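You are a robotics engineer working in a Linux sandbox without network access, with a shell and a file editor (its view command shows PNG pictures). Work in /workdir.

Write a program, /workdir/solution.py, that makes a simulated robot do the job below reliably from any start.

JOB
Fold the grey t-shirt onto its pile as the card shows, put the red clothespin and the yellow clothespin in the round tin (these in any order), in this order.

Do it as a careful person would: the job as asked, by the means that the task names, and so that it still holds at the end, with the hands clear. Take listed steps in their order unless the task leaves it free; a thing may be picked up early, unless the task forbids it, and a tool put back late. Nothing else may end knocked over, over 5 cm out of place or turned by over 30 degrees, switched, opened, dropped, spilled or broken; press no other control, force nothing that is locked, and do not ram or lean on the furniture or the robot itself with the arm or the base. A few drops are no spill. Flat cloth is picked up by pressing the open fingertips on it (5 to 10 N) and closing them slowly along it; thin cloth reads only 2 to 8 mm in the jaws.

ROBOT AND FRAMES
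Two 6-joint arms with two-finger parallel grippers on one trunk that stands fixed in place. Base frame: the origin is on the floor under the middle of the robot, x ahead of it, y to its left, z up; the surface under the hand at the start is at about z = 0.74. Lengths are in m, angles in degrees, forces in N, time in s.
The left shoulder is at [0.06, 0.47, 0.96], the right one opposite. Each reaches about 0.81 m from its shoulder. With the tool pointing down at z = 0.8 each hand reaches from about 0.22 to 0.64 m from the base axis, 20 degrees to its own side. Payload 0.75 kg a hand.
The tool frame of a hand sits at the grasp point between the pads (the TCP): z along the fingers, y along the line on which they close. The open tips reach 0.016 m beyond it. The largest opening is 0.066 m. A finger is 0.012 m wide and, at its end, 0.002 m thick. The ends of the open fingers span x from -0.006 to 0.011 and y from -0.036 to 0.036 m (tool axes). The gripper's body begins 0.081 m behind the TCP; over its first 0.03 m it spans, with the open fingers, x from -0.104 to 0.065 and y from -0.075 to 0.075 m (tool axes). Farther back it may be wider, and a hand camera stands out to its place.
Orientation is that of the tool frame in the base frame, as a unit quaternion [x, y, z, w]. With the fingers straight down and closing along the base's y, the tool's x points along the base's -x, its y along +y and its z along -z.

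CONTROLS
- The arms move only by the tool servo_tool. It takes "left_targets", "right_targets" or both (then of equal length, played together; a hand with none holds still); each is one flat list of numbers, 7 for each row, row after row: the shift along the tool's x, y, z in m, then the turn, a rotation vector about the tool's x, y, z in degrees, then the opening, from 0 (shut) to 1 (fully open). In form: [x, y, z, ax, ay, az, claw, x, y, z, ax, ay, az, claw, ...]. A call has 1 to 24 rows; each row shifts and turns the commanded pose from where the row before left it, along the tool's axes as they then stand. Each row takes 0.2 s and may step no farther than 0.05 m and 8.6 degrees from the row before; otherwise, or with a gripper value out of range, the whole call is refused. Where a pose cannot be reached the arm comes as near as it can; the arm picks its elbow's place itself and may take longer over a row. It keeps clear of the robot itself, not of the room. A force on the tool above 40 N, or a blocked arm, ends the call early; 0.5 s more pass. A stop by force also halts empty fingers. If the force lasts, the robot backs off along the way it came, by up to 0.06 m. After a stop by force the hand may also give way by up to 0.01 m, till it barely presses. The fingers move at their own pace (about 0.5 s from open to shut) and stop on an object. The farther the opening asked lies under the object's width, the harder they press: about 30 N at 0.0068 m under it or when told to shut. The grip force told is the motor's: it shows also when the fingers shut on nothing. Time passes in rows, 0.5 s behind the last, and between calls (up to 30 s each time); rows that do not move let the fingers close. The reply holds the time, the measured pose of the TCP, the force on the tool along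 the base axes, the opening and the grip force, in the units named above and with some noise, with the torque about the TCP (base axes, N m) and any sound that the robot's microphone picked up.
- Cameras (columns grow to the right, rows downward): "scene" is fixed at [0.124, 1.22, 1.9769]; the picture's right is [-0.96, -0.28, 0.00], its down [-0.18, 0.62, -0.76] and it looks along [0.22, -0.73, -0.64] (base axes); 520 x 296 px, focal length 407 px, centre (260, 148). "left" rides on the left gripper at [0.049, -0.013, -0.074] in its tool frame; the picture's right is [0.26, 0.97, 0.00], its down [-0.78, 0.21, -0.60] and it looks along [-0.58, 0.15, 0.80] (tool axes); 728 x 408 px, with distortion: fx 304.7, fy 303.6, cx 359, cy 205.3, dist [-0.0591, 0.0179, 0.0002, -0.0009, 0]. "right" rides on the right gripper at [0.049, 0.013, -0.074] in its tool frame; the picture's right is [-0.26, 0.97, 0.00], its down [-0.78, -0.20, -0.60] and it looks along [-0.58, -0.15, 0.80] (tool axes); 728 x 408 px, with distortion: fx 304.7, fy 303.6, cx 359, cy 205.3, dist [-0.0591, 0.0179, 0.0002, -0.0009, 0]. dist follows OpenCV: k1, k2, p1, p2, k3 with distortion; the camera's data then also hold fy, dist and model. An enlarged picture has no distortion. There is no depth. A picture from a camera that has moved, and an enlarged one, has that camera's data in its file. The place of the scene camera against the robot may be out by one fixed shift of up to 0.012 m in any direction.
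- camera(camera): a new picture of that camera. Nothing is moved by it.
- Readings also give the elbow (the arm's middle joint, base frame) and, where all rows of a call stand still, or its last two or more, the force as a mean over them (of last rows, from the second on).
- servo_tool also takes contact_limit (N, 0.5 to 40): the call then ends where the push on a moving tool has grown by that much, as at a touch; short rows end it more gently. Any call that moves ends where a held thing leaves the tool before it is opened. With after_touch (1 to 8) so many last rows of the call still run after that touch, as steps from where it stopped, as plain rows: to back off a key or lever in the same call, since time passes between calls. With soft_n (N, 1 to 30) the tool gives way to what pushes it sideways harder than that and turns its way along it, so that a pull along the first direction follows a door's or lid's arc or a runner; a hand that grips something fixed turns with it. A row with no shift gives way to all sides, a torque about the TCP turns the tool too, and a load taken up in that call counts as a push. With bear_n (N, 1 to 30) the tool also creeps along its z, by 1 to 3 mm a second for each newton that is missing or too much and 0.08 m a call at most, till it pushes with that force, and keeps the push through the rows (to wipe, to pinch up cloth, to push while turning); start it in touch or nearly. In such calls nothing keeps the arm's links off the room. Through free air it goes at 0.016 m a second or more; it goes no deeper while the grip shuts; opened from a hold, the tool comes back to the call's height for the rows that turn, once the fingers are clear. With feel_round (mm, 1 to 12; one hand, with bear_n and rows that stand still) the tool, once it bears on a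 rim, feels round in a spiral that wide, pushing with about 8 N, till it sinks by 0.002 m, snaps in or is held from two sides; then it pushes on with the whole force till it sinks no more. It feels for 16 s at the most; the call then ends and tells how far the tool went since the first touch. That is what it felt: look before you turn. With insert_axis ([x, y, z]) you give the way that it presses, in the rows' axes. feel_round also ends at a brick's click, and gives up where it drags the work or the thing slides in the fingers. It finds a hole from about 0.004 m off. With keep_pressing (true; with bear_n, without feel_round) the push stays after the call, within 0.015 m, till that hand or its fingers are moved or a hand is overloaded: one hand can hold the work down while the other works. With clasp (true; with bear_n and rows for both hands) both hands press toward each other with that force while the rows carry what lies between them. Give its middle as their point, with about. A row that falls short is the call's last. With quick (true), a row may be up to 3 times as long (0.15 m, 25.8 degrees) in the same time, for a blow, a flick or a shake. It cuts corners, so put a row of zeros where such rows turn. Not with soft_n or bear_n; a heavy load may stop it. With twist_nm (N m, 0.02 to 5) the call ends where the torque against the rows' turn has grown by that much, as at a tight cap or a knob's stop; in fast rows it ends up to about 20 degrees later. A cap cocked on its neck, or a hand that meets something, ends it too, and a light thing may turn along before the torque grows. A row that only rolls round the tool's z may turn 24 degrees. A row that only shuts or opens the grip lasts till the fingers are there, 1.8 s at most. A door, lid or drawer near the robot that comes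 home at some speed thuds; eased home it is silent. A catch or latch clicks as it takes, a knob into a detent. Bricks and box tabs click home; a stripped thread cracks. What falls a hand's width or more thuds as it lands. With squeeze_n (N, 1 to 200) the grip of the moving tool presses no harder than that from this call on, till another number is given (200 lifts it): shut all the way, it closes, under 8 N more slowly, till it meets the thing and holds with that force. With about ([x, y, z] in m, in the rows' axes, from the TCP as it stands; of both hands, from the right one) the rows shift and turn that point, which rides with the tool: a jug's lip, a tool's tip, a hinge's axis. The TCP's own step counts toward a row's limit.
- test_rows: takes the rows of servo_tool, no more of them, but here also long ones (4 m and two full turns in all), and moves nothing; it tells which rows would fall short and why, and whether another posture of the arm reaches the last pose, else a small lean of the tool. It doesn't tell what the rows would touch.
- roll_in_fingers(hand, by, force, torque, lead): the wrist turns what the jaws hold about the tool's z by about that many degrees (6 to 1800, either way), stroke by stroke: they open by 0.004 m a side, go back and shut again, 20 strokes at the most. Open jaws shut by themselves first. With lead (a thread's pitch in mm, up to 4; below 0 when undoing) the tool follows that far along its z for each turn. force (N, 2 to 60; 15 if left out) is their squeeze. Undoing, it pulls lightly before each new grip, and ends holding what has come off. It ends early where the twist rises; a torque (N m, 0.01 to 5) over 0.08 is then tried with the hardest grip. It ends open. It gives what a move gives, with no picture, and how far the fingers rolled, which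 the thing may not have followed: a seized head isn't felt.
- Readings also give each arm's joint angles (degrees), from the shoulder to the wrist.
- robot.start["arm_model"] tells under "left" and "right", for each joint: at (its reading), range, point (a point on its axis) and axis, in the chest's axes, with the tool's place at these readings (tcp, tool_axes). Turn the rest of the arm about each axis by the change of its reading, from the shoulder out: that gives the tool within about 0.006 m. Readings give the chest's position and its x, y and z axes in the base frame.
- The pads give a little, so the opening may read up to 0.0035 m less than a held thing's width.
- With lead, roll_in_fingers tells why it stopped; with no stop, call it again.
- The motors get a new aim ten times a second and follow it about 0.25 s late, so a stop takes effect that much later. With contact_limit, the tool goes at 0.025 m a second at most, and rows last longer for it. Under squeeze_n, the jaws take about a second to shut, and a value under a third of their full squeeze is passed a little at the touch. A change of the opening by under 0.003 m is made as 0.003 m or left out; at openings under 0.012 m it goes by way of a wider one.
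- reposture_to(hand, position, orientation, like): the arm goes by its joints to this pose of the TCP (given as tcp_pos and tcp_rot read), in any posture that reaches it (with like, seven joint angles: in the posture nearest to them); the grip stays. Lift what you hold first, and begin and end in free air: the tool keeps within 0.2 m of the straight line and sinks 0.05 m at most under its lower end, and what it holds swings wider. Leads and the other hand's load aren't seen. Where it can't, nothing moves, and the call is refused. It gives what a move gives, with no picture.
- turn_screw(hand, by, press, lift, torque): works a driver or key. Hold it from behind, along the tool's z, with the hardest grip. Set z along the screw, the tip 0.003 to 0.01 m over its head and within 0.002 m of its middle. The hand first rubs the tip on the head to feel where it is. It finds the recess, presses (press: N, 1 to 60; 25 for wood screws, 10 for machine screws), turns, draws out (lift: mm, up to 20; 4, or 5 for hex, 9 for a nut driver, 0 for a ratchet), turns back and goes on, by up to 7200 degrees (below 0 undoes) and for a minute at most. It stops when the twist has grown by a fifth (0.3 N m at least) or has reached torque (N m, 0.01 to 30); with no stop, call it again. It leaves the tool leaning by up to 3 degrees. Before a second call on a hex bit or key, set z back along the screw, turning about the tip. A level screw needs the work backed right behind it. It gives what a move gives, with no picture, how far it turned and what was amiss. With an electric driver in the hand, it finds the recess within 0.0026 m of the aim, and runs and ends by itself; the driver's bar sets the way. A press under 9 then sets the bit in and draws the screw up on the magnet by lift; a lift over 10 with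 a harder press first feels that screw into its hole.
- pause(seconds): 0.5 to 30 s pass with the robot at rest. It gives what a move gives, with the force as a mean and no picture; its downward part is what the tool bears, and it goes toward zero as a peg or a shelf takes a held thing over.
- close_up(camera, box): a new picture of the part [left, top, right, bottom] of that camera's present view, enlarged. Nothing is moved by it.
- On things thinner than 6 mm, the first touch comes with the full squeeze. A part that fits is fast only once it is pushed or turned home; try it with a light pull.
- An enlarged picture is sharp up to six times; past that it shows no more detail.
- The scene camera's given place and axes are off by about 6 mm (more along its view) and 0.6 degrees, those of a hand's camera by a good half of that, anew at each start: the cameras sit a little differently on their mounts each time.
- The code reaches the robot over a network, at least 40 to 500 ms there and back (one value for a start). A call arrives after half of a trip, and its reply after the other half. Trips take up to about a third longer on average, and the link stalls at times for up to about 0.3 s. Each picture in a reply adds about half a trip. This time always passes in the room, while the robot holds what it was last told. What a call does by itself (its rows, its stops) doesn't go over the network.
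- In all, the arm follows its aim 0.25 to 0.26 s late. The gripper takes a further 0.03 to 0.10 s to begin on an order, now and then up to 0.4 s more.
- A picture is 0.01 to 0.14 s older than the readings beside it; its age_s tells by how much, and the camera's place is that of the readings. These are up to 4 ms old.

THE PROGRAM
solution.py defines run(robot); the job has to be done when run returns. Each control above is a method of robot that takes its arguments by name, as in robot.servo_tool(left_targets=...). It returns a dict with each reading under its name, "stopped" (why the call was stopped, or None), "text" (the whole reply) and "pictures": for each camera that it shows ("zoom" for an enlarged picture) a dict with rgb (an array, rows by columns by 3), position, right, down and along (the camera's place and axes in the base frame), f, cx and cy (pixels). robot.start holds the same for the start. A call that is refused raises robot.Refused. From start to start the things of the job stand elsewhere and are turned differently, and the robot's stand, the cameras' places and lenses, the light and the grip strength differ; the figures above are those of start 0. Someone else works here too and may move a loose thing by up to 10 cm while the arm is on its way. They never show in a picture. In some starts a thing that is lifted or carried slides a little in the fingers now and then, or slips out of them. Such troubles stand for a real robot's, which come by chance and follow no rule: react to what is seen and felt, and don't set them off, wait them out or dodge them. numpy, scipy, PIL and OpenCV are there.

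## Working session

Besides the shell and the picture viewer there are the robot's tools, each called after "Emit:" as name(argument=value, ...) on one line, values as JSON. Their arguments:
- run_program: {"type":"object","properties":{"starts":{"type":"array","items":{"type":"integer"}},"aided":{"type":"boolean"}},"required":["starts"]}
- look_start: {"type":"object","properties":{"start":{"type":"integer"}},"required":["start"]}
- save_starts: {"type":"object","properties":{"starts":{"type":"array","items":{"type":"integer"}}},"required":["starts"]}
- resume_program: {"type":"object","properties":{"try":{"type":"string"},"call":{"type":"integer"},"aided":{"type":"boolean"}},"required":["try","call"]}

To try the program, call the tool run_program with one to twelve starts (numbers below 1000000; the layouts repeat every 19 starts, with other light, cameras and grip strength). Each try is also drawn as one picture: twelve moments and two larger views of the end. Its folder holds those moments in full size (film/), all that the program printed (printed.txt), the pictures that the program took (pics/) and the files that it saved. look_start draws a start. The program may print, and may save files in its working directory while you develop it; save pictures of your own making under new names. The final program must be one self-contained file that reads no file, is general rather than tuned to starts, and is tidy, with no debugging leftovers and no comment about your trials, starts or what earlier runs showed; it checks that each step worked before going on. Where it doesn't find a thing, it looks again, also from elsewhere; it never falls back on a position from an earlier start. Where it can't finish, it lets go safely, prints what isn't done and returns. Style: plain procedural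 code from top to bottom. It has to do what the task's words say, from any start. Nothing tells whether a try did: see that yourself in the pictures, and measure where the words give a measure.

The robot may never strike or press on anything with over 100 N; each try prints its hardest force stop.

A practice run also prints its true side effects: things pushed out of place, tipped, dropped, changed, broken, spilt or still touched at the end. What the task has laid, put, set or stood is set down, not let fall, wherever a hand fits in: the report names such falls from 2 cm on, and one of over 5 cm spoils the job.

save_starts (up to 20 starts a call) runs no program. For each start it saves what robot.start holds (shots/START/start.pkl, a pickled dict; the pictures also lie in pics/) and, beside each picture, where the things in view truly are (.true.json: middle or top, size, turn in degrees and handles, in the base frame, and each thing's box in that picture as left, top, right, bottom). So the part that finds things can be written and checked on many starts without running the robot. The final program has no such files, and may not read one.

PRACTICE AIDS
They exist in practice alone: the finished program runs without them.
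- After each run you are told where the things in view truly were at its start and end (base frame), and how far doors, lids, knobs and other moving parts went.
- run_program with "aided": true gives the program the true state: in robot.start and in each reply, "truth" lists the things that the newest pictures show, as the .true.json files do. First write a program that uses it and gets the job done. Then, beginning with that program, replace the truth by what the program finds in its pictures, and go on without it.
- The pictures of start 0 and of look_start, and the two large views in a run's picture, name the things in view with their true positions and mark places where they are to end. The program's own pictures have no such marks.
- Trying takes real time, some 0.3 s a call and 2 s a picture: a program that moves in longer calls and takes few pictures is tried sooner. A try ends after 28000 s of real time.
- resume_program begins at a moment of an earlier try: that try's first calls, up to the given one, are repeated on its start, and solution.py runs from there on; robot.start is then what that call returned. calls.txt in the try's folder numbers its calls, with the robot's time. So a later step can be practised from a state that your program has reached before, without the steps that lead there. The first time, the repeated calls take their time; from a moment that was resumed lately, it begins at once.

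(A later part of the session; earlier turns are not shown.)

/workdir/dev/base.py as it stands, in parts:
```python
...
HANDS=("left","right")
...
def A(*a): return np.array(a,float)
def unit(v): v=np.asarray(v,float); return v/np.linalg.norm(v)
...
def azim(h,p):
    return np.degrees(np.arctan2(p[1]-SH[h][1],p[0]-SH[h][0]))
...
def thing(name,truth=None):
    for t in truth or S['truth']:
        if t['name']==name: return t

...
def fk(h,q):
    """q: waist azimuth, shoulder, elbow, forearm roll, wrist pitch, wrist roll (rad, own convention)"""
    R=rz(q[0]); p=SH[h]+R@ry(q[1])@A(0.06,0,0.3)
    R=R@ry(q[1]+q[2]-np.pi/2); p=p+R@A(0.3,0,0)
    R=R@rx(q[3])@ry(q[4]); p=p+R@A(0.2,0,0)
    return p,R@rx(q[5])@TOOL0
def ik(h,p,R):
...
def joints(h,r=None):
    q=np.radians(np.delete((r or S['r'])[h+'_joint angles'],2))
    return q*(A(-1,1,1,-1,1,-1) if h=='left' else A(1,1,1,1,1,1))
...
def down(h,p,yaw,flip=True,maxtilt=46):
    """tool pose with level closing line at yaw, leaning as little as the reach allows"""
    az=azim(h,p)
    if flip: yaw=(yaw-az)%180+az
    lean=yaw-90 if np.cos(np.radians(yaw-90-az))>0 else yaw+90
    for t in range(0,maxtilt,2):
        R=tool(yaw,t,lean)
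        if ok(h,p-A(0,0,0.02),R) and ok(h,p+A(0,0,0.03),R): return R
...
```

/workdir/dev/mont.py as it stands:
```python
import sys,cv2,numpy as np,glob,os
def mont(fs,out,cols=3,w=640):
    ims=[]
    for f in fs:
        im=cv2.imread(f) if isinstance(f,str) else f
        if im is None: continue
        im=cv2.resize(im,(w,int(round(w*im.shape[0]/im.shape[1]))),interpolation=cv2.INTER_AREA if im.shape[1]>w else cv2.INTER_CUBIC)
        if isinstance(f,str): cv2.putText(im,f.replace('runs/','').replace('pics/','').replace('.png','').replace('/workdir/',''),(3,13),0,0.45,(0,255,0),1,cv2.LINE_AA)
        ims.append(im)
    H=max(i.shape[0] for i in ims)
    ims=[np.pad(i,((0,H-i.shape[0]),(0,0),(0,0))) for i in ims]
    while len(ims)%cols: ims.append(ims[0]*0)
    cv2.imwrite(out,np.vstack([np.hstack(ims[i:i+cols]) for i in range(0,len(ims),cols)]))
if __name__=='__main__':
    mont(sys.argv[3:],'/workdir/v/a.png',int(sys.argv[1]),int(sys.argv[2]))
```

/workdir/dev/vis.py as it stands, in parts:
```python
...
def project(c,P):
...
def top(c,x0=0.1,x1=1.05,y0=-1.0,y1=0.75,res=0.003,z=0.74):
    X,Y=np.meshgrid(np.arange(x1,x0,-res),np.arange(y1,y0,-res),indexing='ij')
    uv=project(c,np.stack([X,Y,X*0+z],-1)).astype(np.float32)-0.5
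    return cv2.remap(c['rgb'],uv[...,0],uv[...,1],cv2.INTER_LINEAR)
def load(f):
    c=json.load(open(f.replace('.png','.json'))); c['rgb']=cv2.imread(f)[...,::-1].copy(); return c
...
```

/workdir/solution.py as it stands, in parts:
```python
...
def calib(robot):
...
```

View /workdir/v/a.png

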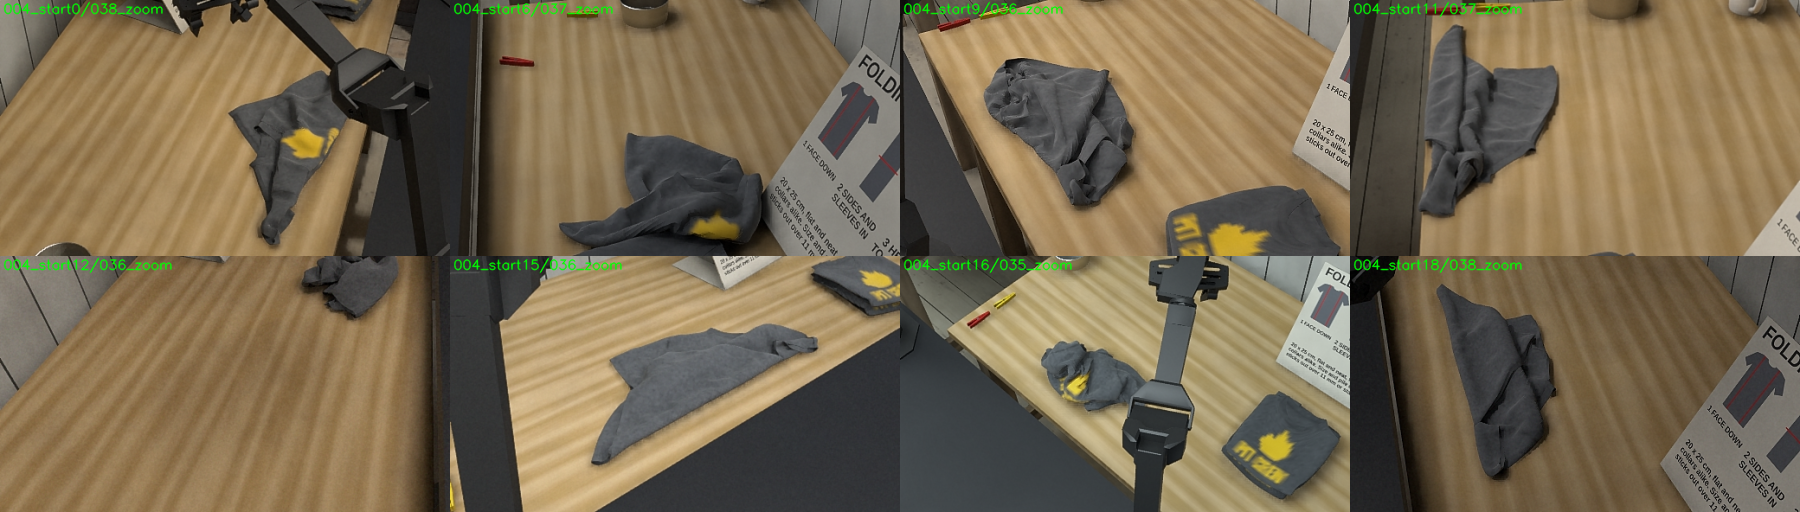

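```bash
cd /workdir
cat dev/cal1.py | head -50; python3 - <<'E'
import pickle,sys
sys.path.insert(0,'dev')
from mont import mont
d=pickle.load(open('runs/004_start8/calib.pkl','rb'))
print(len(d),d[0][1].keys())
mont([x[1]['rgb'][...,::-1].copy() for x in d[:8]+d[22:30]],'v/a.png',4,450)
E
```

```text
import sys; sys.path.insert(0,'/workdir/dev')
from base import *
def blobs(rgb,name):
    im=cv2.GaussianBlur(rgb,(0,0),0.7).astype(np.float32)+4; r,g,b=im[...,0],im[...,1],im[...,2]
    m=((r>2.0*g)&(r>45)) if name[0]=='r' else ((g>2.3*b)&(g>0.66*r)&(r>60))
    return m
obs={}
for k in (1,4,8,13):
    data=pickle.load(open(f'/workdir/runs/004_start{k}/calib.pkl','rb'))
    tr0=json.load(open(f'/workdir/shots/{k}/pics/000_scene.true.json'))['things']
    for h,c,r,tr in data:
        pts=[]
        for t in tr0:
            if 'clothespin' in t['name']:
                P=np.array(t['centre']); u=Rot.from_euler('z',t['yaw'],degrees=True).apply([.036,0,0])
                e=project(c,[P-u,P+u,P]); L=np.linalg.norm(e[0]-e[1])
                m=cv2.morphologyEx(blobs(c['rgb'],t['name']).astype(np.uint8),cv2.MORPH_CLOSE,np.ones((7,7)))
                n,lab,st,ce=cv2.connectedComponentsWithStats(m)
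                for i in range(1,n):
                    l,tp,w,hh,a=st[i]
                    if a<40 or np.linalg.norm(ce[i]-e[2])>60 or l<2 or tp<2 or l+w>726: continue
                    (cx,cy),(a1,a2),_=cv2.minAreaRect(np.argwhere(lab==i)[:,::-1].astype(np.float32))
                    if 0.93*L<max(a1,a2)<1.25*L: pts.append((P,A(cx+.5,cy+.5),ce[i]+.5,t))
        obs.setdefault((k,h),[]).append(({a:b for a,b in c.items() if a!='rgb'},joints(h,r),meas(h,r),pts))
pickle.dump(obs,open('/workdir/dev/obs.pkl','wb'))
for key in [(1,'left'),(4,'right')]:
    print(key)
    for c,q,(p,R),pts in obs[key]:
        print(np.degrees(q).round(0),[( (uv-project(c,P)).round(0).tolist(),round(float(np.linalg.norm(P-c['position'])),2)) for P,uv,uv2,t in pts], (R.T@(c['position']-p)*1000).round(1))
44 dict_keys(['position', 'right', 'down', 'along', 'f', 'cx', 'cy', 'fy', 'dist', 'model', 'age_s', 'rgb'])
```

View /workdir/v/a.png

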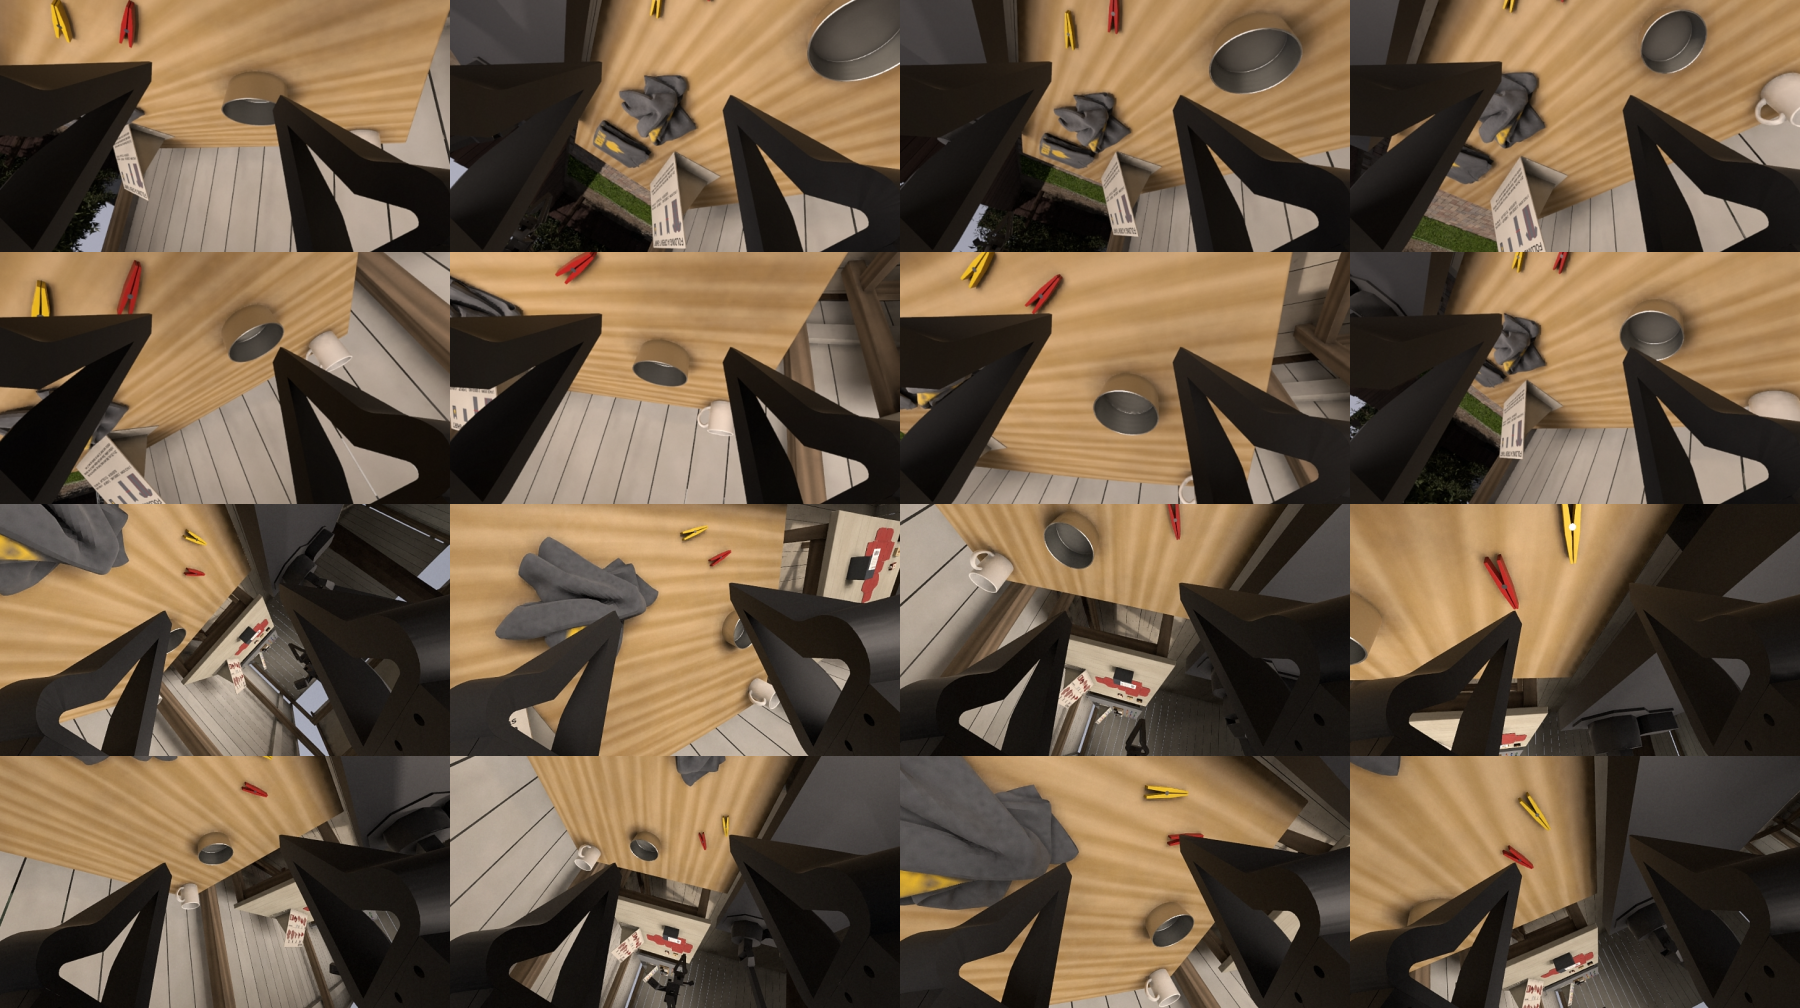

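```bash
cd /workdir; cat > dev/cal3.py <<'E'
import sys; sys.path.insert(0,'/workdir/dev')
from base import *
from scipy.optimize import least_squares
import itertools
obs=pickle.load(open('/workdir/dev/obs.pkl','rb'))
SIG=np.array([1.5,1.5,1.5,3,3,3]+[.3]*3+[2]*3)
def corr(h,c,q,x):
    pos=np.array(c['position']); M=np.array([c['right'],c['down'],c['along']]).T
    p,R=fk(h,q); p2,R2=fk(h,q+np.radians(x[:6]))
    D=R2@R.T; pos=p2+D@(pos-p); M=D@M
    M=M@Rot.from_rotvec(x[6:9],degrees=True).as_matrix(); pos=pos+M@x[9:12]/1000
    return dict(c,position=pos,right=M[:,0],down=M[:,1],along=M[:,2])
def ref(k,h):
    ob=obs[k,h]
    def res(x):
        return np.concatenate([uv-project(corr(h,c,q,x),P+A(0,0,0.001)) for c,q,_,pts in ob for P,uv,_,_ in pts])
    return least_squares(lambda x:np.r_[res(x*SIG),x],np.zeros(12),loss='soft_l1',f_scale=1.5).x*SIG
def rays(c,uv):
    K=np.array([[c['f'],0,c['cx']],[0,c.get('fy',c['f']),c['cy']],[0,0,1]])
    n=cv2.undistortPoints(np.asarray(uv,float).reshape(-1,1,2),K,np.array(c.get('dist',[0.]*5),float)).reshape(-1,2)
    d=np.c_[n,np.ones(len(n))]; return d/np.linalg.norm(d,axis=1)[:,None]
def M(c): return np.array([c['right'],c['down'],c['along']])
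if __name__=='__main__':
  for k in (1,4,8,13):
    data=pickle.load(open(f'/workdir/runs/004_start{k}/calib.pkl','rb'))
    X={h:ref(k,h) for h in HANDS}; print(k,{h:X[h].round(1) for h in X})
    V=[(h,c,joints(h,r)) for h,c,r,_ in data[:8]+data[22:30]]
    for mode in ('raw','top'):
        sift=cv2.SIFT_create(1500,contrastThreshold=0.015); F=[]; t0=time.time()
        for h,c,q in V:
            if mode=='raw':
                kp,de=sift.detectAndCompute(cv2.cvtColor(c['rgb'],cv2.COLOR_RGB2GRAY),None); uv=np.array([p.pt for p in kp])+0.5
            else:
                from vis import top
                im=top(c,0.2,0.95,-0.8,0.55,0.0015); kp,de=sift.detectAndCompute(cv2.cvtColor(im,cv2.COLOR_RGB2GRAY),cv2.erode((im.sum(2)>0).astype(np.uint8),np.ones((15,15))))
                ij=np.array([p.pt for p in kp]); uv=project(c,np.c_[0.95-ij[:,1]*0.0015,0.55-ij[:,0]*0.0015,ij[:,0]*0+0.74])
            F.append((rays(c,uv),de))
        N=np.zeros((16,16),int); T=N.copy()
        for i,j in itertools.combinations(range(16),2):
            m=[a for a,b in cv2.BFMatcher().knnMatch(F[i][1],F[j][1],k=2) if a.distance<0.75*b.distance]
            if not m: continue
            ci,cj=[corr(V[n][0],V[n][1],V[n][2],X[V[n][0]]) for n in (i,j)]
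            a=F[i][0][[x.queryIdx for x in m]]@M(ci); b=F[j][0][[x.trainIdx for x in m]]@M(cj); t=unit(cj['position']-ci['position'])
            e=np.cross(a,b)@t/np.sqrt((np.cross(a,t)**2).sum(1)+(np.cross(b,t)**2).sum(1))*305
            N[i,j]=(abs(e)<1.5).sum(); T[i,j]=((abs(e)>=1.5)&(abs(e)<30)).sum()
        print(mode,'t %.1f'%(time.time()-t0),'LL',N[:8,:8].sum(),T[:8,:8].sum(),'RR',N[8:,8:].sum(),T[8:,8:].sum(),'LR',N[:8,8:].sum(),T[:8,8:].sum())
E
python3 dev/cal3.py
```

```text
1 {'left': array([ 0.5, -0.4,  0.4, -2.5, -0.6,  1.9,  0. , -0.1, -0.1, -0.6,  3.3, -0.1]), 'right': array([-2.2, -1. ,  0.3,  6.1,  1.9, -1.2, -0. , -0.5, -0.2, -1.6,  0.7, -1.7])}
raw t 1.1 LL 644 454 RR 265 296 LR 111 954
top t 1.3 LL 559 392 RR 81 167 LR 131 811
4 {'left': array([-0.1,  0.1,  0.3,  0.9, -0.4, -5.1, -0.2, -0.1, -0. , -2.2, -1.1,  5.9]), 'right': array([-1.9,  0.6, -1.6,  2.8,  4.1, -1.1,  0.9, -0.4, -0.2, -0.5, -0.4,  0.5])}
raw t 1.4 LL 506 443 RR 295 502 LR 145 699
top t 1.5 LL 359 212 RR 168 274 LR 170 429
8 {'left': array([ 0.3, -0.5,  0.6, -3.7, -1.9,  0. ,  0.1,  0. , -0. ,  2.9,  5.5,  5.7]), 'right': array([-0. ,  0.1, -0.9,  0.8,  1.8, -0.1,  0.3, -0.3, -0.3,  1.3,  1.6, -6.9])}
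raw t 1.1 LL 616 394 RR 569 457 LR 107 640
top t 1.5 LL 466 296 RR 309 277 LR 98 363
13 {'left': array([-1.2,  0.3, -0.6,  2.4,  0.2, -3. , -0.3, -0.1, -0.1,  0. , -3.1,  5.4]), 'right': array([ 0.5,  0.4, -0.5, -1.4, -0.2,  1.2,  0.3, -0.1, -0.1,  2.7,  1.4,  4.6])}
raw t 0.9 LL 186 291 RR 331 348 LR 92 351
top t 1.4 LL 127 160 RR 299 202 LR 119 226
```

```bash
cd /workdir; cat > dev/cal4.py <<'E'
import sys; sys.path.insert(0,'/workdir/dev')
from cal3 import *
import base
def _r(i,a):
    c,s=np.cos(a),np.sin(a); R=np.eye(3); j,k=(i+1)%3,(i+2)%3; R[j,j]=R[k,k]=c; R[j,k]=-s; R[k,j]=s; return R
base.rx=lambda a:_r(0,a); base.ry=lambda a:_r(1,a); base.rz=lambda a:_r(2,a)
def feats(V):
    sift=cv2.SIFT_create(1200,contrastThreshold=0.015); F=[]
    G=[cv2.cvtColor(c['rgb'],cv2.COLOR_RGB2GRAY) for h,c,q in V]
    mask={}
    for hh in HANDS:
        g=np.max([g for g,v in zip(G,V) if v[0]==hh],0); mask[hh]=cv2.erode((g>85).astype(np.uint8),np.ones((13,13)))
    for (h,c,q),g in zip(V,G):
        kp,de=sift.detectAndCompute(g,mask[h]); de=np.sqrt(de/de.sum(1,keepdims=True))
        F.append((rays(c,np.array([p.pt for p in kp])+0.25),de))
    return F
def matches(F):
    out=[]
    for i,j in itertools.combinations(range(len(F)),2):
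        s=F[i][1]@F[j][1].T; b=s.argmax(1); d=np.sqrt(np.maximum(2-2*np.sort(s,1)[:,-2:],0))
        for a in np.flatnonzero((d[:,1]<0.75*d[:,0])&(s.argmax(0)[b]==np.arange(len(b)))): out.append([i,j,*F[i][0][a],*F[j][0][b[a]]])
    return np.array(out)
def solve(V,m,extra=None):
    I,J=m[:,0].astype(int),m[:,1].astype(int)
    def res(x):
        C=[corr(h,c,q,x[12*(h=='right'):][:12]*SIG) for h,c,q in V]
        R=np.array([M(c) for c in C]); P=np.array([c['position'] for c in C])
        a=np.einsum('ni,nij->nj',m[:,2:5],R[I]); b=np.einsum('ni,nij->nj',m[:,5:8],R[J]); t=P[J]-P[I]
        return (np.cross(a,b)*t).sum(1)/np.sqrt((np.cross(a,t)**2).sum(1)+(np.cross(b,t)**2).sum(1))*305
    x=np.zeros(24)
    for sc in (20,12,8,5,3,2,1.5,1,1,.8,.8,.8):
        r=res(x); Jc=np.array([res(x+1e-4*e)-r for e in np.eye(24)]).T/1e-4
        w=1/(1+(r/sc)**2)**2/sc**2
        H=Jc.T@(Jc*w[:,None])+np.eye(24); x=x-np.linalg.solve(H,Jc.T@(w*r)+x)
    r=res(x)
    return x.reshape(2,12)*SIG,(abs(r)<1.5).sum(),len(r),np.median(abs(r[abs(r)<3]))
def tcperr(h,x):
    out=[]
    for p in ((.3,.25),(.6,.25),(.32,-.1),(.5,0.05)):
        p=A(p[0],p[1]*(1 if h=='left' else -1),0.756); R=down(h,p,azim(h,p)+90); q=ik(h,p,R)
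        out.append(fk(h,q+np.radians(x[:6]))[0]-p)
    return np.array(out)*1000
if __name__=='__main__':
  for k in (1,4,8,13):
    data=pickle.load(open(f'/workdir/runs/004_start{k}/calib.pkl','rb'))
    V=[(h,c,joints(h,r)) for h,c,r,_ in data]; m=matches(feats(V))
    X,*st=solve(V,m); print(k,st); print(X.round(1))
    def pinerr(X):
        e=[]
        for n,h in enumerate(HANDS):
            ee=[]
            for c,q,_,pts in obs[k,h]:
                c2=corr(h,c,q,X[n])
                for P,uv,_,_ in pts:
                    d=rays(c2,uv)[0]@M(c2); ee.append((c2['position']+d*(P[2]+.001-c2['position'][2])/d[2]-P)[:2])
            e.append(np.median(ee,0)*1000)
        return np.ravel(e).round(1)
    print('  pin err',pinerr(X), 'vs pinref',[abs(tcperr(h,X[n])-tcperr(h,ref(k,h))).max(0).round(0) for n,h in enumerate(HANDS)])
    for s in range(0,21,7):
        idx=list(range(s,s+7))+list(range(22+s,29+s)); mm=m[np.isin(m[:,0],idx)&np.isin(m[:,1],idx)].copy()
        mm[:,:2]=np.searchsorted(idx,mm[:,:2]); t0=time.time()
        X2,*st=solve([V[i] for i in idx],mm)
        print('  sub',np.round(st,2),'%.1fs'%(time.time()-t0),pinerr(X2),[abs(tcperr(h,X2[n])-tcperr(h,X[n])).max(0).round(0) for n,h in enumerate(HANDS)])
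E
python3 dev/cal4.py
```

```text
1 [np.int64(8854), 17149, np.float64(0.3462334166762932)]
[[ 0.9  0.2 -0.1 -2.4 -0.6  1.6  0.3 -0.1  0.  -2.2  4.7 -2.1]
 [-2.5 -0.1 -0.3  5.9  1.5 -1.3  0.1 -0.1 -0.  -1.6 -1.  -0.4]]
  pin err [ 2.7  0.9  4.8 -7.5] vs pinref [array([3., 3., 3.]), array([4., 3., 6.])]
  sub [ 726.   1476.      0.32] 0.4s [-0.9  1.9  1.  -6.1] [array([4., 3., 0.]), array([3., 3., 1.])]
  sub [1084.   2010.      0.31] 0.4s [ 2.1 -1.6  3.9 -6.4] [array([4., 4., 2.]), array([0., 0., 2.])]
  sub [ 478.   1267.      0.41] 0.4s [ 0.3  1.7  3.1 -5.9] [array([2., 2., 5.]), array([1., 1., 0.])]
4 [np.int64(7639), 16142, np.float64(0.36909925974681473)]
[[-0.8  0.2  0.1  1.  -0.4 -4.8 -0.3 -0.   0.  -2.6 -1.9  3.6]
 [-1.6  0.3 -0.6  2.9  3.9 -0.4  0.3 -0.5 -0.3 -1.  -2.7 -0.3]]
  pin err [-6.5 -3.7 -5.5 -3.9] vs pinref [array([6., 6., 1.]), array([6., 3., 3.])]
  sub [ 766.   1524.      0.37] 0.4s [-5.3 -5.  -6.2  1.1] [array([1., 1., 1.]), array([1., 2., 7.])]
  sub [ 582.   1325.      0.36] 0.4s [-7.9 -6.6 -6.4 -2.5] [array([3., 3., 1.]), array([1., 1., 2.])]
  sub [ 757.   1576.      0.27] 0.4s [-6.2 -5.2 -6.  -2.4] [array([1., 0., 1.]), array([0., 1., 0.])]
8 [np.int64(7926), 15703, np.float64(0.3260754100805012)]
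[[ 1.1 -0.3 -0.2 -3.7 -1.7  0.7 -0.4 -0.2 -0.3  3.6  2.9  3.7]
 [-1.1 -0.2 -0.5  0.9  1.5 -0.6  0.1 -0.2 -0.1 -0.4 -0.3 -7.2]]
  pin err [ 7.6 -1.3 10.  -4. ] vs pinref [array([9., 6., 3.]), array([10.,  9.,  1.])]
  sub [ 918.   1703.      0.28] 0.4s [ 5.8 -5.1  8.9 -1.2] [array([4., 4., 0.]), array([1., 1., 3.])]
  sub [1391.   2202.      0.24] 0.4s [ 5.2  3.4  7.  -1.4] [array([2., 3., 2.]), array([3., 2., 1.])]
  sub [ 850.  1598.     0.3] 0.4s [ 7.6  2.8 10.8 -4.1] [array([2., 2., 2.]), array([2., 1., 1.])]
13 [np.int64(5809), 12714, np.float64(0.3560314928493738)]
[[-0.8  0.  -0.1  2.4 -0.2 -3.2 -0.2 -0.1 -0.1 -1.3 -1.9  2.9]
 [ 0.5  0.1 -0.5 -1.4 -0.3  1.1  0.3 -0.  -0.1  1.4  0.9  4.3]]
  pin err [0.4 2.5 1.1 1.7] vs pinref [array([3., 3., 1.]), array([1., 1., 2.])]
  sub [ 433.   1109.      0.35] 0.4s [ 0.1  3.3 -0.1  0.4] [array([1., 1., 3.]), array([1., 0., 1.])]
  sub [ 635.   1219.      0.34] 0.4s [1.  6.1 2.2 0.7] [array([2., 2., 1.]), array([1., 0., 2.])]
  sub [ 579.   1281.      0.35] 0.4s [2.9 4.  4.1 3.1] [array([2., 1., 0.]), array([2., 2., 1.])]
```

```bash
cd /workdir; cat > dev/cal5.py <<'E'
import sys; sys.path.insert(0,'/workdir/dev')
from cal4 import *
from vis import top
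from mont import mont
ims=[]
for k in (1,4,8,13):
    data=pickle.load(open(f'/workdir/runs/004_start{k}/calib.pkl','rb'))
    V=[(h,c,joints(h,r)) for h,c,r,_ in data]; m=matches(feats(V))
    X,*st=solve(V,m)
    C=[corr(h,c,q,X[int(h=='right')]) for h,c,q in V]
    I,J=m[:,0].astype(int),m[:,1].astype(int)
    R=np.array([M(c) for c in C]); P=np.array([c['position'] for c in C])
    a=np.einsum('ni,nij->nj',m[:,2:5],R[I]); b=np.einsum('ni,nij->nj',m[:,5:8],R[J]); t=P[J]-P[I]
    e=(np.cross(a,b)*t).sum(1)/np.sqrt((np.cross(a,t)**2).sum(1)+(np.cross(b,t)**2).sum(1))*305
    n=np.cross(a,b); s=(np.cross(t,b)*n).sum(1)/(n*n).sum(1); W=P[I]+a*s[:,None]
    g=(abs(e)<1)&(np.linalg.norm(n,axis=1)>0.25)&(s>0.05)&(s<0.8)
    for nm,sel in (('LL',J<22),('RR',I>=22),('LR',(I<22)&(J>=22))):
        print(k,nm,np.histogram(W[g&sel,2],np.arange(0.726,0.762,0.002))[0])
    for i in (1,25,30):
        im=top(C[i],0.2,0.8,-0.5,0.5,0.002).astype(np.float32); l=np.log(im.sum(2)+10); l=cv2.GaussianBlur(l,(0,0),1)-cv2.GaussianBlur(l,(0,0),5)
        ims.append(np.dstack([np.clip(128+l*3000,0,255).astype(np.uint8)]*3))
mont(ims[:9],'/workdir/v/a.png',3,500)
E
python3 dev/cal5.py
```

```text
1 LL [ 6  3 10 17 23 36 61 56 58 39 19 32 80 13 14 10  5  3]
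1 RR [ 7 13 11 15 48 58 64 69 42 51 66 60 10  5  3  3  1  1]
1 LR [  8   9  12  11  31  63  76 100  69  45  16  21  77  51  11   4   5   7]
4 LL [ 1  5  9 10 18 33 57 34 23 31 23 17 30 12 11 13  8  6]
4 RR [ 3  6  9  5 18 30 51 47 30 20 19 44 31  4  2  4  4  0]
4 LR [ 5  2 16 22 45 51 47 46 51 32 21 13 25 20 11  3  5  6]
8 LL [ 0  1  1  7  5 12 17 40 58 58 62 32 46 87 34 20 21 13]
8 RR [ 2  1  3  6 11 10 17 31 46 72 30 23 39 33 10  4  0  0]
8 LR [ 2  1  1  4  7 11 31 46 95 54 38 20 18 76 15  3  3  2]
13 LL [ 1  2  3  0  4  9 12 53 44 34 18 12 24 74 18  8 10  5]
13 RR [ 1  3  6  3  9 25 47 80 82 74 49 39 49 96 28  7  2  6]
13 LR [ 2  1  4  6 12 19 46 64 98 90 39 25 50 60 12  6  8  6]
```

View /workdir/v/a.png

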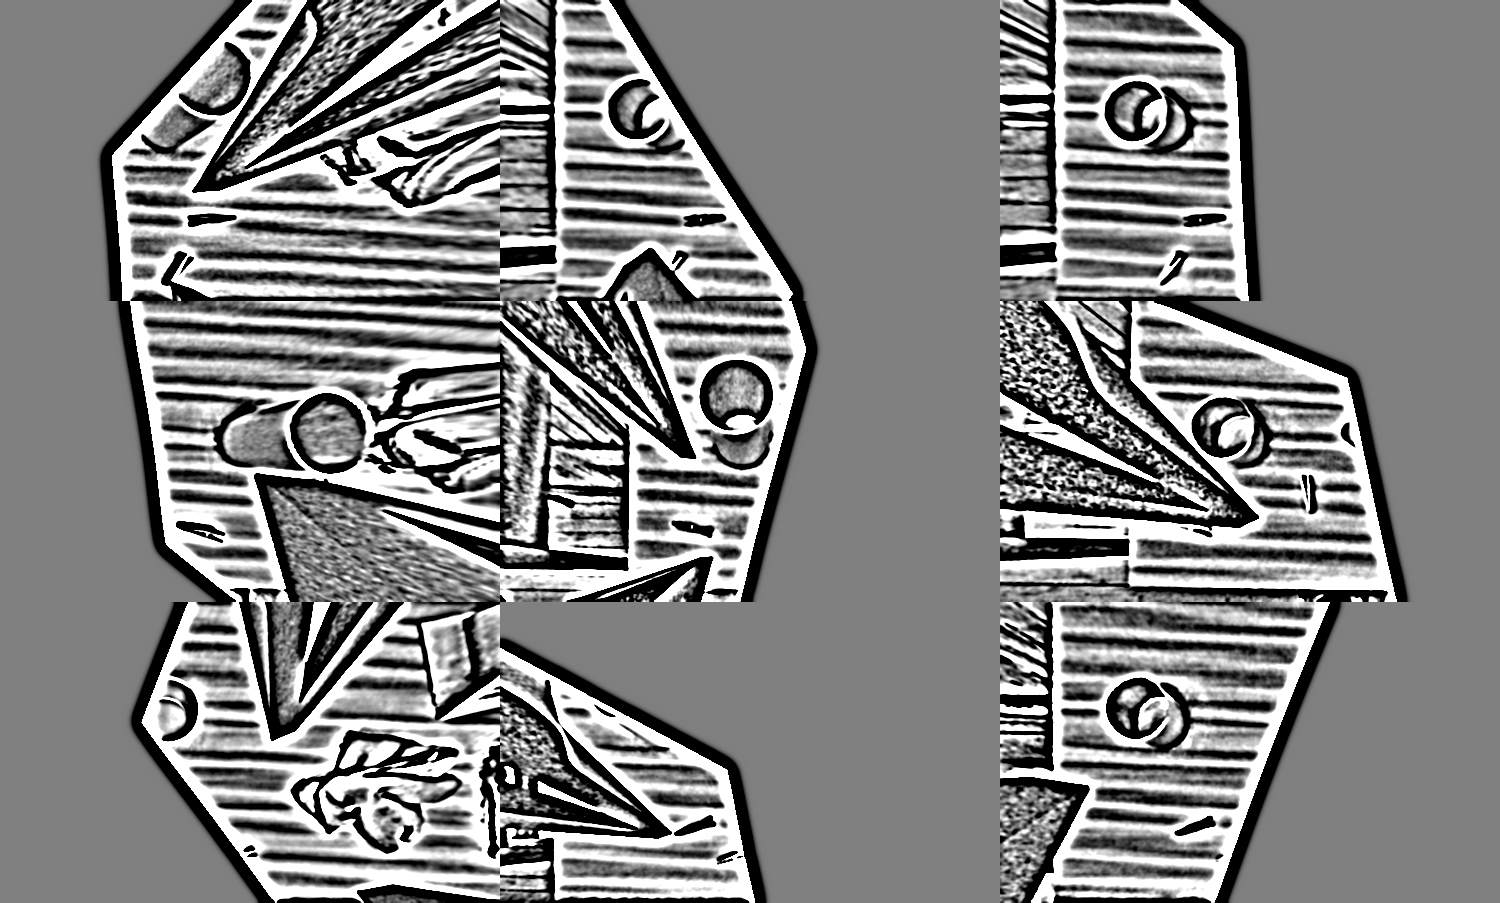

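```bash
cd /workdir
python3 - <<'E'
import sys; sys.path.insert(0,'dev')
from base import *
from mont import mont
ims=[];masks={}
for k in (1,4,8,13):
    data=pickle.load(open(f'runs/004_start{k}/calib.pkl','rb'))
    for h in HANDS:
        G=np.array([cv2.GaussianBlur(c['rgb'],(0,0),1).max(2) for hh,c,r,_ in data if hh==h][:7])
        g=np.sort(G,0)[-1]; ims.append(np.dstack([g]*3))
        masks[h]=masks.get(h,True)&(g>95)
pickle.dump(masks,open('dev/masks.pkl','wb'))
mont(ims+[np.dstack([masks[h].astype(np.uint8)*255]*3) for h in HANDS],'v/a.png',4,400)
st=pickle.load(open('shots/0/start.pkl','rb'))
print(st['arm_model']['right'])
for k in (15,18,11,6,12):
    L=pickle.load(open(f'runs/004_start{k}/log.pkl','rb'))
    print(k,[(i+1,r.get('left_opening'),r.get('right_opening')) for i,(n,a,r,c) in enumerate(L) if n=='servo_tool' and min(r['left_opening'],r['right_opening'])<0.02])
E
```

```text
{'at': [54.01, 26.21, 0.0, 70.16, -0.01, 84.5, 53.82], 'range': [[-175.0, 175.0], [-104.0, 70.0], [0.0, 0.0], [2.0, 178.0], [-175.0, 175.0], [-105.0, 126.0], [-175.0, 175.0]], 'point': [[0.06, -0.47, -0.048], [0.06, -0.47, 0.0], [0.06, -0.47, 0.0], [0.1692, -0.3196, 0.2429], [0.286, -0.1587, 0.2207], [0.3444, -0.0783, 0.2096], [0.3435, -0.0796, 0.1048]], 'axis': [[0.0, 0.0, 1.0], [-0.8091, 0.5876, 0.0], [0.0, 0.0, 0.0], [-0.8091, 0.5876, 0.0], [0.584, 0.8042, -0.111], [-0.8092, 0.5876, -0.0001], [-0.0089, -0.0124, -0.9999]], 'slides': [False, False, False, False, False, False, False], 'tcp': [0.3427, -0.0808, 0.0099], 'tool_axes': [[-1.0, -0.0025, 0.0081], [-0.0026, 0.9999, -0.0124], [-0.0081, -0.0124, -0.9999]]}
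15 [(2, 0.0139, 0.066), (3, 0.0139, 0.066), (5, 0.0139, 0.066), (12, 0.036, 0.0031), (13, 0.036, 0.0028), (15, 0.0465, 0.0028), (18, 0.0062, 0.0028), (19, 0.0022, 0.0028), (21, 0.0022, 0.0028), (23, 0.0022, 0.0028), (25, 0.0022, 0.0031)]
18 [(3, 0.0137, 0.0659), (4, 0.0137, 0.0659), (6, 0.0132, 0.0659), (7, 0.0132, 0.0659), (14, 0.0659, 0.0025), (15, 0.0659, 0.0025), (17, 0.046, 0.0025), (20, 0.0034, 0.0025), (21, 0.0029, 0.0025), (23, 0.0029, 0.0025), (25, 0.0029, 0.0025), (27, 0.0029, 0.0025)]
11 [(2, 0.0139, 0.066), (3, 0.0139, 0.066), (5, 0.0133, 0.066), (6, 0.0133, 0.066), (13, 0.066, 0.0026), (14, 0.066, 0.0025), (16, 0.046, 0.0025), (19, 0.0282, 0.0025), (20, 0.0025, 0.0025), (22, 0.0025, 0.0026), (24, 0.0025, 0.0026), (26, 0.0025, 0.0026)]
6 [(2, 0.0, 0.0659), (5, 0.0137, 0.0659), (6, 0.0137, 0.0659), (13, 0.0659, 0.0031), (14, 0.0659, 0.0027), (16, 0.046, 0.0027), (19, 0.0402, 0.0027), (20, 0.0, 0.0027), (22, 0.0, 0.0027), (24, 0.0, 0.0027), (26, 0.0, 0.0027)]
12 [(3, 0.0136, 0.0659), (4, 0.0134, 0.0659), (6, 0.0134, 0.0659), (13, 0.0659, 0.003), (14, 0.0659, 0.003), (16, 0.0478, 0.003), (19, 0.0389, 0.003), (20, 0.0, 0.003), (22, 0.0, 0.003), (24, 0.0, 0.003), (26, 0.0, 0.003)]
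```

View /workdir/v/a.png

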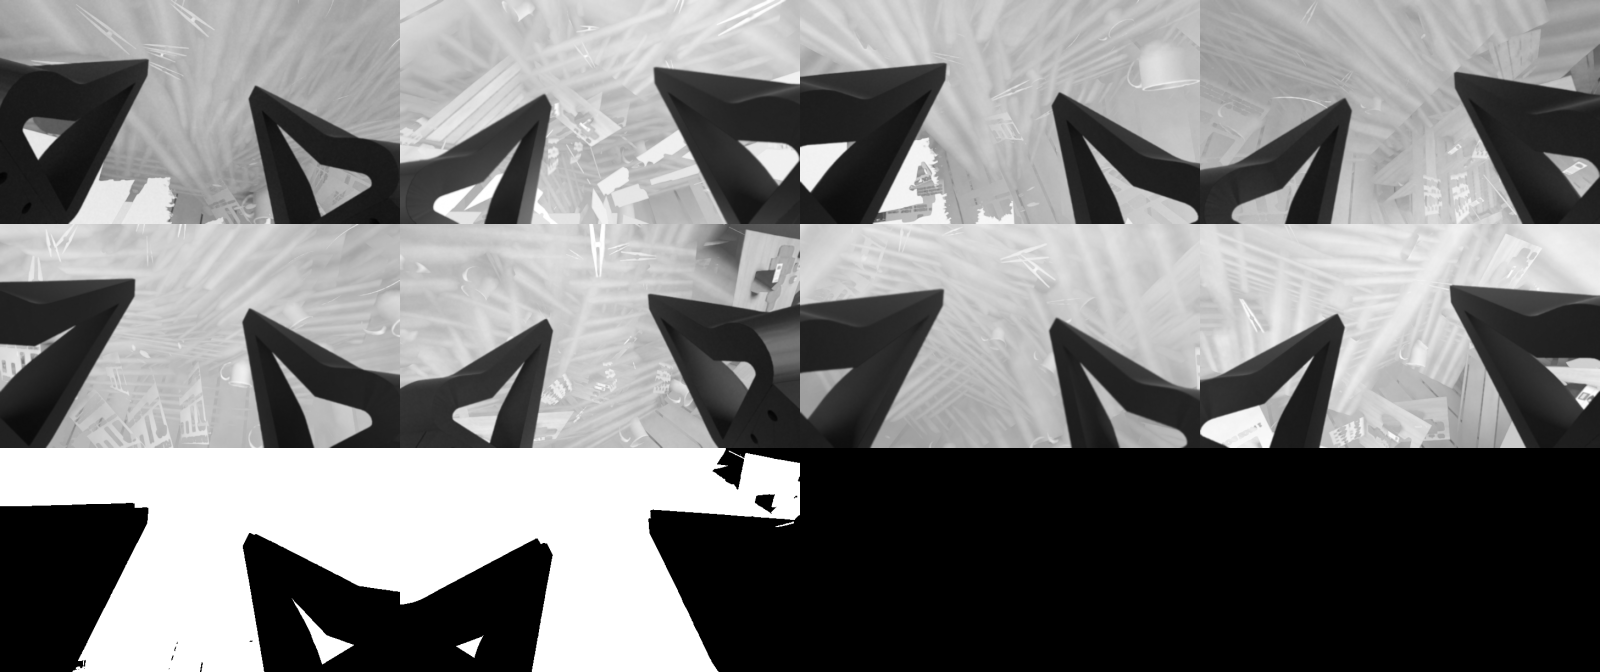

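```bash
cd /workdir; cat > dev/ov.py <<'E'
import sys; sys.path.insert(0,'/workdir/dev')
from cal4 import *
from mont import mont
F=np.ones((408,728),np.uint8)
cv2.fillPoly(F,[np.array([(0,92),(285,85),(287,140),(152,408),(0,408)]),np.array([(430,175),(452,137),(660,233),(728,243),(728,408),(465,408)])],0)
F[:3]=0;F[:,:3]=0;F[:,-3:]=0;F[-3:]=0
def cam(p,R): return dict(position=p+R@A(0.049,-0.013,-0.074),right=R@A(.26,.97,0),down=R@A(-.78,.21,-.6),along=R@A(-.58,.15,.8),f=304.7,cx=359,cy=205)
X,Y=np.meshgrid(np.arange(0.72,0.19,-0.01),np.arange(0.38,-0.381,-0.01),indexing='ij'); G=np.stack([X,Y,X*0+.74],-1)
def cover(q):
    p,R=fk('left',np.radians(q)); c=cam(p,R); uv=project(c,G).astype(np.float32)
    v=cv2.remap(F,uv[...,0],uv[...,1],cv2.INTER_NEAREST)>0
    d=G-c['position']; t=np.hypot(d[...,0],d[...,1])/-d[...,2]
    return np.where(v,np.clip(1-0.45*t,0,1),0),p,R
def score(q):
    if not(-60<q[1]<65 and 30<q[2]<150 and 12<q[4]<120 and abs(q[5])<lim and abs(q[3])<80): return -1
    w,p,R=cover(q)
    if p[1]<0.14 or p[2]<1.05 or (p-0.1*R[:,2])[1]<0.16 or p[0]>0.56: return -1
    return np.maximum(w,w[:,::-1]).mean()
if __name__=='__main__':
  ims=[]
  for lim in (50,100,165):
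    rng=np.random.default_rng(0); res=[]
    Q=rng.uniform([-80,-30,30,-60,15,-lim],[0,50,110,60,120,lim],(3000,6)); s=np.array([score(q) for q in Q])
    for q in Q[np.argsort(-s)[:4]]:
        b=score(q)
        for i in range(700):
            q2=q+rng.normal(0,1,6)*rng.choice([1,3,8]); s2=score(q2)
            if s2>b:q,b=q2,s2
        res.append((b,q))
    for b,q in sorted(res,key=lambda t:-t[0])[:2]:
        w,p,R=cover(q); w=np.maximum(w,w[:,::-1]); print(lim,round(b,3),q.round(),p.round(2),R[:,2].round(2),(w>0).mean().round(3)); ims.append(np.dstack([(w*255).astype(np.uint8)]*3))
  mont(ims,'/workdir/v/a.png',3,300)
E
python3 dev/ov.py
```

```text
50 0.787 [-25.  10.  53. -31. 118. -48.] [0.35 0.23 1.2 ] [-0.27 -0.38 -0.89] 0.991
50 0.787 [-25.   4.  56. -29. 120. -45.] [0.32 0.25 1.22] [-0.23 -0.36 -0.91] 0.995
100 0.826 [ -15.    6.   43.  -57.  109. -100.] [0.34 0.23 1.33] [-0.12 -0.79 -0.6 ] 0.996
100 0.814 [ -26.   -3.   58.  -46.   97. -100.] [0.31 0.19 1.31] [-0.04 -0.77 -0.64] 0.992
165 0.859 [ -29.    2.   31.  -34.   95. -140.] [0.32 0.2  1.41] [ 0.31 -0.8  -0.52] 0.992
165 0.857 [ -32.    1.   33.   -9.   90. -165.] [0.38 0.23 1.4 ] [ 0.61 -0.57 -0.55] 0.994
```

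View /workdir/v/a.png

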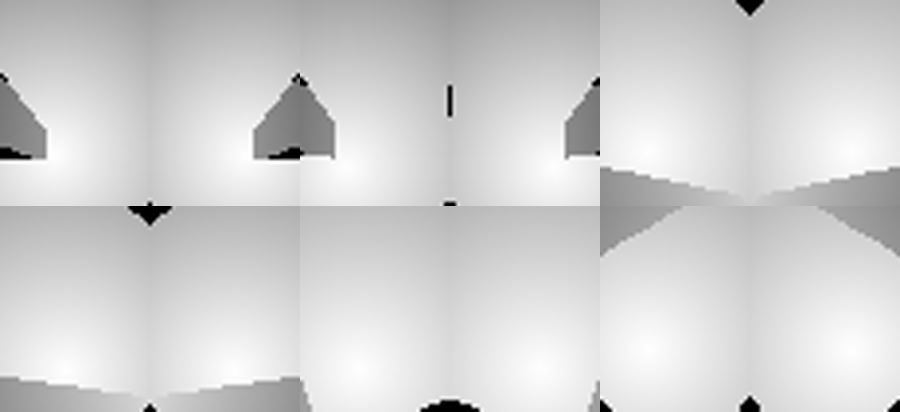

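```bash
cd /workdir; python3 - <<'E'
import sys; sys.path.insert(0,'dev')
from ov import *
np.set_printoptions(precision=2)
for k in range(19):
    st=pickle.load(open(f'shots/{k}/start.pkl','rb')); tr=json.load(open(f'shots/{k}/pics/000_scene.true.json'))['things']
    out=[]
    for h in HANDS:
        c=st['pictures'][h]; im=cv2.GaussianBlur(c['rgb'],(0,0),1).astype(float)+3; Fm=F if h=='left' else F[:,::-1]
        def px(P):
            uv=project(c,P).astype(int); uv=uv[(uv[:,0]>=0)&(uv[:,0]<728)&(uv[:,1]>=0)&(uv[:,1]<408)]; uv=uv[Fm[uv[:,1],uv[:,0]]>0]; return im[uv[:,1],uv[:,0]]
        rng=np.random.default_rng(0)
        w=px(np.c_[rng.uniform(.3,.7,3000),rng.uniform(-.3,.2,3000),np.full(3000,.74)]); l=np.log(w[:,0]/w[:,2]); w=w[l>0.33]; l=l[l>0.33]
        cc=np.array(thing('grey t-shirt',tr)['centre']); s=px(cc+np.c_[rng.uniform(-.04,.04,(500,2)),np.full(500,0.02)])
        o=f"{h[0]} wood {np.median(w,0).round()} lr {np.percentile(l,[5,50,95])} lg {np.median(np.log(w[:,1]/w[:,2])):.2f}"
        if len(s)>100: o+=f" cloth {np.median(s,0).round()} {np.percentile(np.log(s[:,0]/s[:,2]),[10,50,75])}"
        out.append(o)
    print(k,' | '.join(out))
E
```

```text
0 l wood [166. 131.  86.] lr [0.57 0.65 0.97] lg 0.40 | r wood [182. 151. 103.] lr [0.49 0.57 0.67] lg 0.38 cloth [84. 84. 81.] [0.01 0.02 0.03]
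1 l wood [142. 121.  87.] lr [0.41 0.48 0.57] lg 0.32 | r wood [187. 156. 111.] lr [0.43 0.5  0.58] lg 0.33 cloth [80. 81. 83.] [-0.05 -0.04 -0.02]
2 l wood [154. 138. 103.] lr [0.35 0.41 0.5 ] lg 0.29 | r wood [152. 131.  97.] lr [0.38 0.45 0.54] lg 0.29 cloth [66. 69. 70.] [-0.11 -0.1  -0.08]
3 l wood [200. 169. 128.] lr [0.38 0.45 0.55] lg 0.28 | r wood [182. 159. 123.] lr [0.33 0.39 0.49] lg 0.25 cloth [86. 91. 98.] [-0.17 -0.16 -0.15]
4 l wood [175. 147. 105.] lr [0.44 0.51 0.6 ] lg 0.33 | r wood [161. 129.  93.] lr [0.47 0.54 0.65] lg 0.32 cloth [68. 65. 66.] [0.   0.02 0.03]
5 l wood [190. 153. 103.] lr [0.52 0.6  0.69] lg 0.38 | r wood [167. 132.  88.] lr [0.53 0.61 0.71] lg 0.38 cloth [79. 75. 57.] [0.05 0.2  0.98]
6 l wood [182. 151. 108.] lr [0.43 0.5  0.59] lg 0.31 | r wood [166. 128.  90.] lr [0.51 0.61 0.73] lg 0.35 cloth [71. 66. 67.] [0.04 0.06 0.08]
7 l wood [171. 136.  91.] lr [0.56 0.64 0.73] lg 0.39 | r wood [175. 144.  98.] lr [0.48 0.56 0.66] lg 0.37 cloth [78. 77. 77.] [0.   0.01 0.02]
8 l wood [174. 136.  93.] lr [0.55 0.62 0.73] lg 0.37 | r wood [173. 137.  93.] lr [0.53 0.62 0.73] lg 0.38 cloth [88. 84. 82.] [0.06 0.07 0.08]
9 l wood [165. 141. 103.] lr [0.39 0.46 0.55] lg 0.30 | r wood [166. 144. 105.] lr [0.38 0.45 0.56] lg 0.31 cloth [69. 73. 77.] [-0.12 -0.11 -0.1 ]
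10 l wood [158. 138. 101.] lr [0.37 0.44 0.54] lg 0.30 | r wood [174. 145. 101.] lr [0.45 0.53 0.62] lg 0.35 cloth [84. 85. 81.] [-0.04 -0.02  0.07]
11 l wood [208. 173. 122.] lr [0.44 0.53 0.62] lg 0.34 | r wood [206. 169. 121.] lr [0.45 0.52 0.63] lg 0.33 cloth [87. 85. 85.] [0.01 0.02 0.03]
12 l wood [162. 139.  98.] lr [0.41 0.49 0.6 ] lg 0.34 | r wood [207. 165. 112.] lr [0.53 0.61 0.72] lg 0.39 cloth [94. 89. 85.] [0.08 0.09 0.1 ]
13 l wood [204. 167. 118.] lr [0.44 0.51 0.62] lg 0.32 | r wood [206. 167. 121.] lr [0.46 0.53 0.65] lg 0.31 cloth [87. 84. 85.] [0.   0.   0.02]
14 l wood [208. 175. 122.] lr [0.43 0.51 0.61] lg 0.34 | r wood [181. 151. 104.] lr [0.44 0.54 0.66] lg 0.35 cloth [80. 80. 79.] [-0.01  0.    0.01]
15 l wood [210. 171. 120.] lr [0.45 0.55 1.33] lg 0.34 | r wood [196. 168. 121.] lr [0.39 0.47 0.57] lg 0.32 cloth [87. 89. 91.] [-0.07 -0.06 -0.05]
16 l wood [192. 161. 114.] lr [0.44 0.52 0.62] lg 0.34 | r wood [168. 144. 102.] lr [0.42 0.5  0.62] lg 0.33 cloth [72. 74. 75.] [-0.05 -0.04 -0.03]
17 l wood [157. 131.  95.] lr [0.43 0.5  0.59] lg 0.32 | r wood [156. 130.  93.] lr [0.42 0.5  0.69] lg 0.31 cloth [69. 70. 72.] [-0.08 -0.07 -0.05]
18 l wood [176. 143. 103.] lr [0.41 0.5  0.6 ] lg 0.30 cloth [71. 70. 74.] [-0.06 -0.05 -0.04] | r wood [178. 152. 109.] lr [0.4  0.5  0.61] lg 0.34 cloth [73. 75. 77.] [-0.07 -0.05 -0.04]
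```

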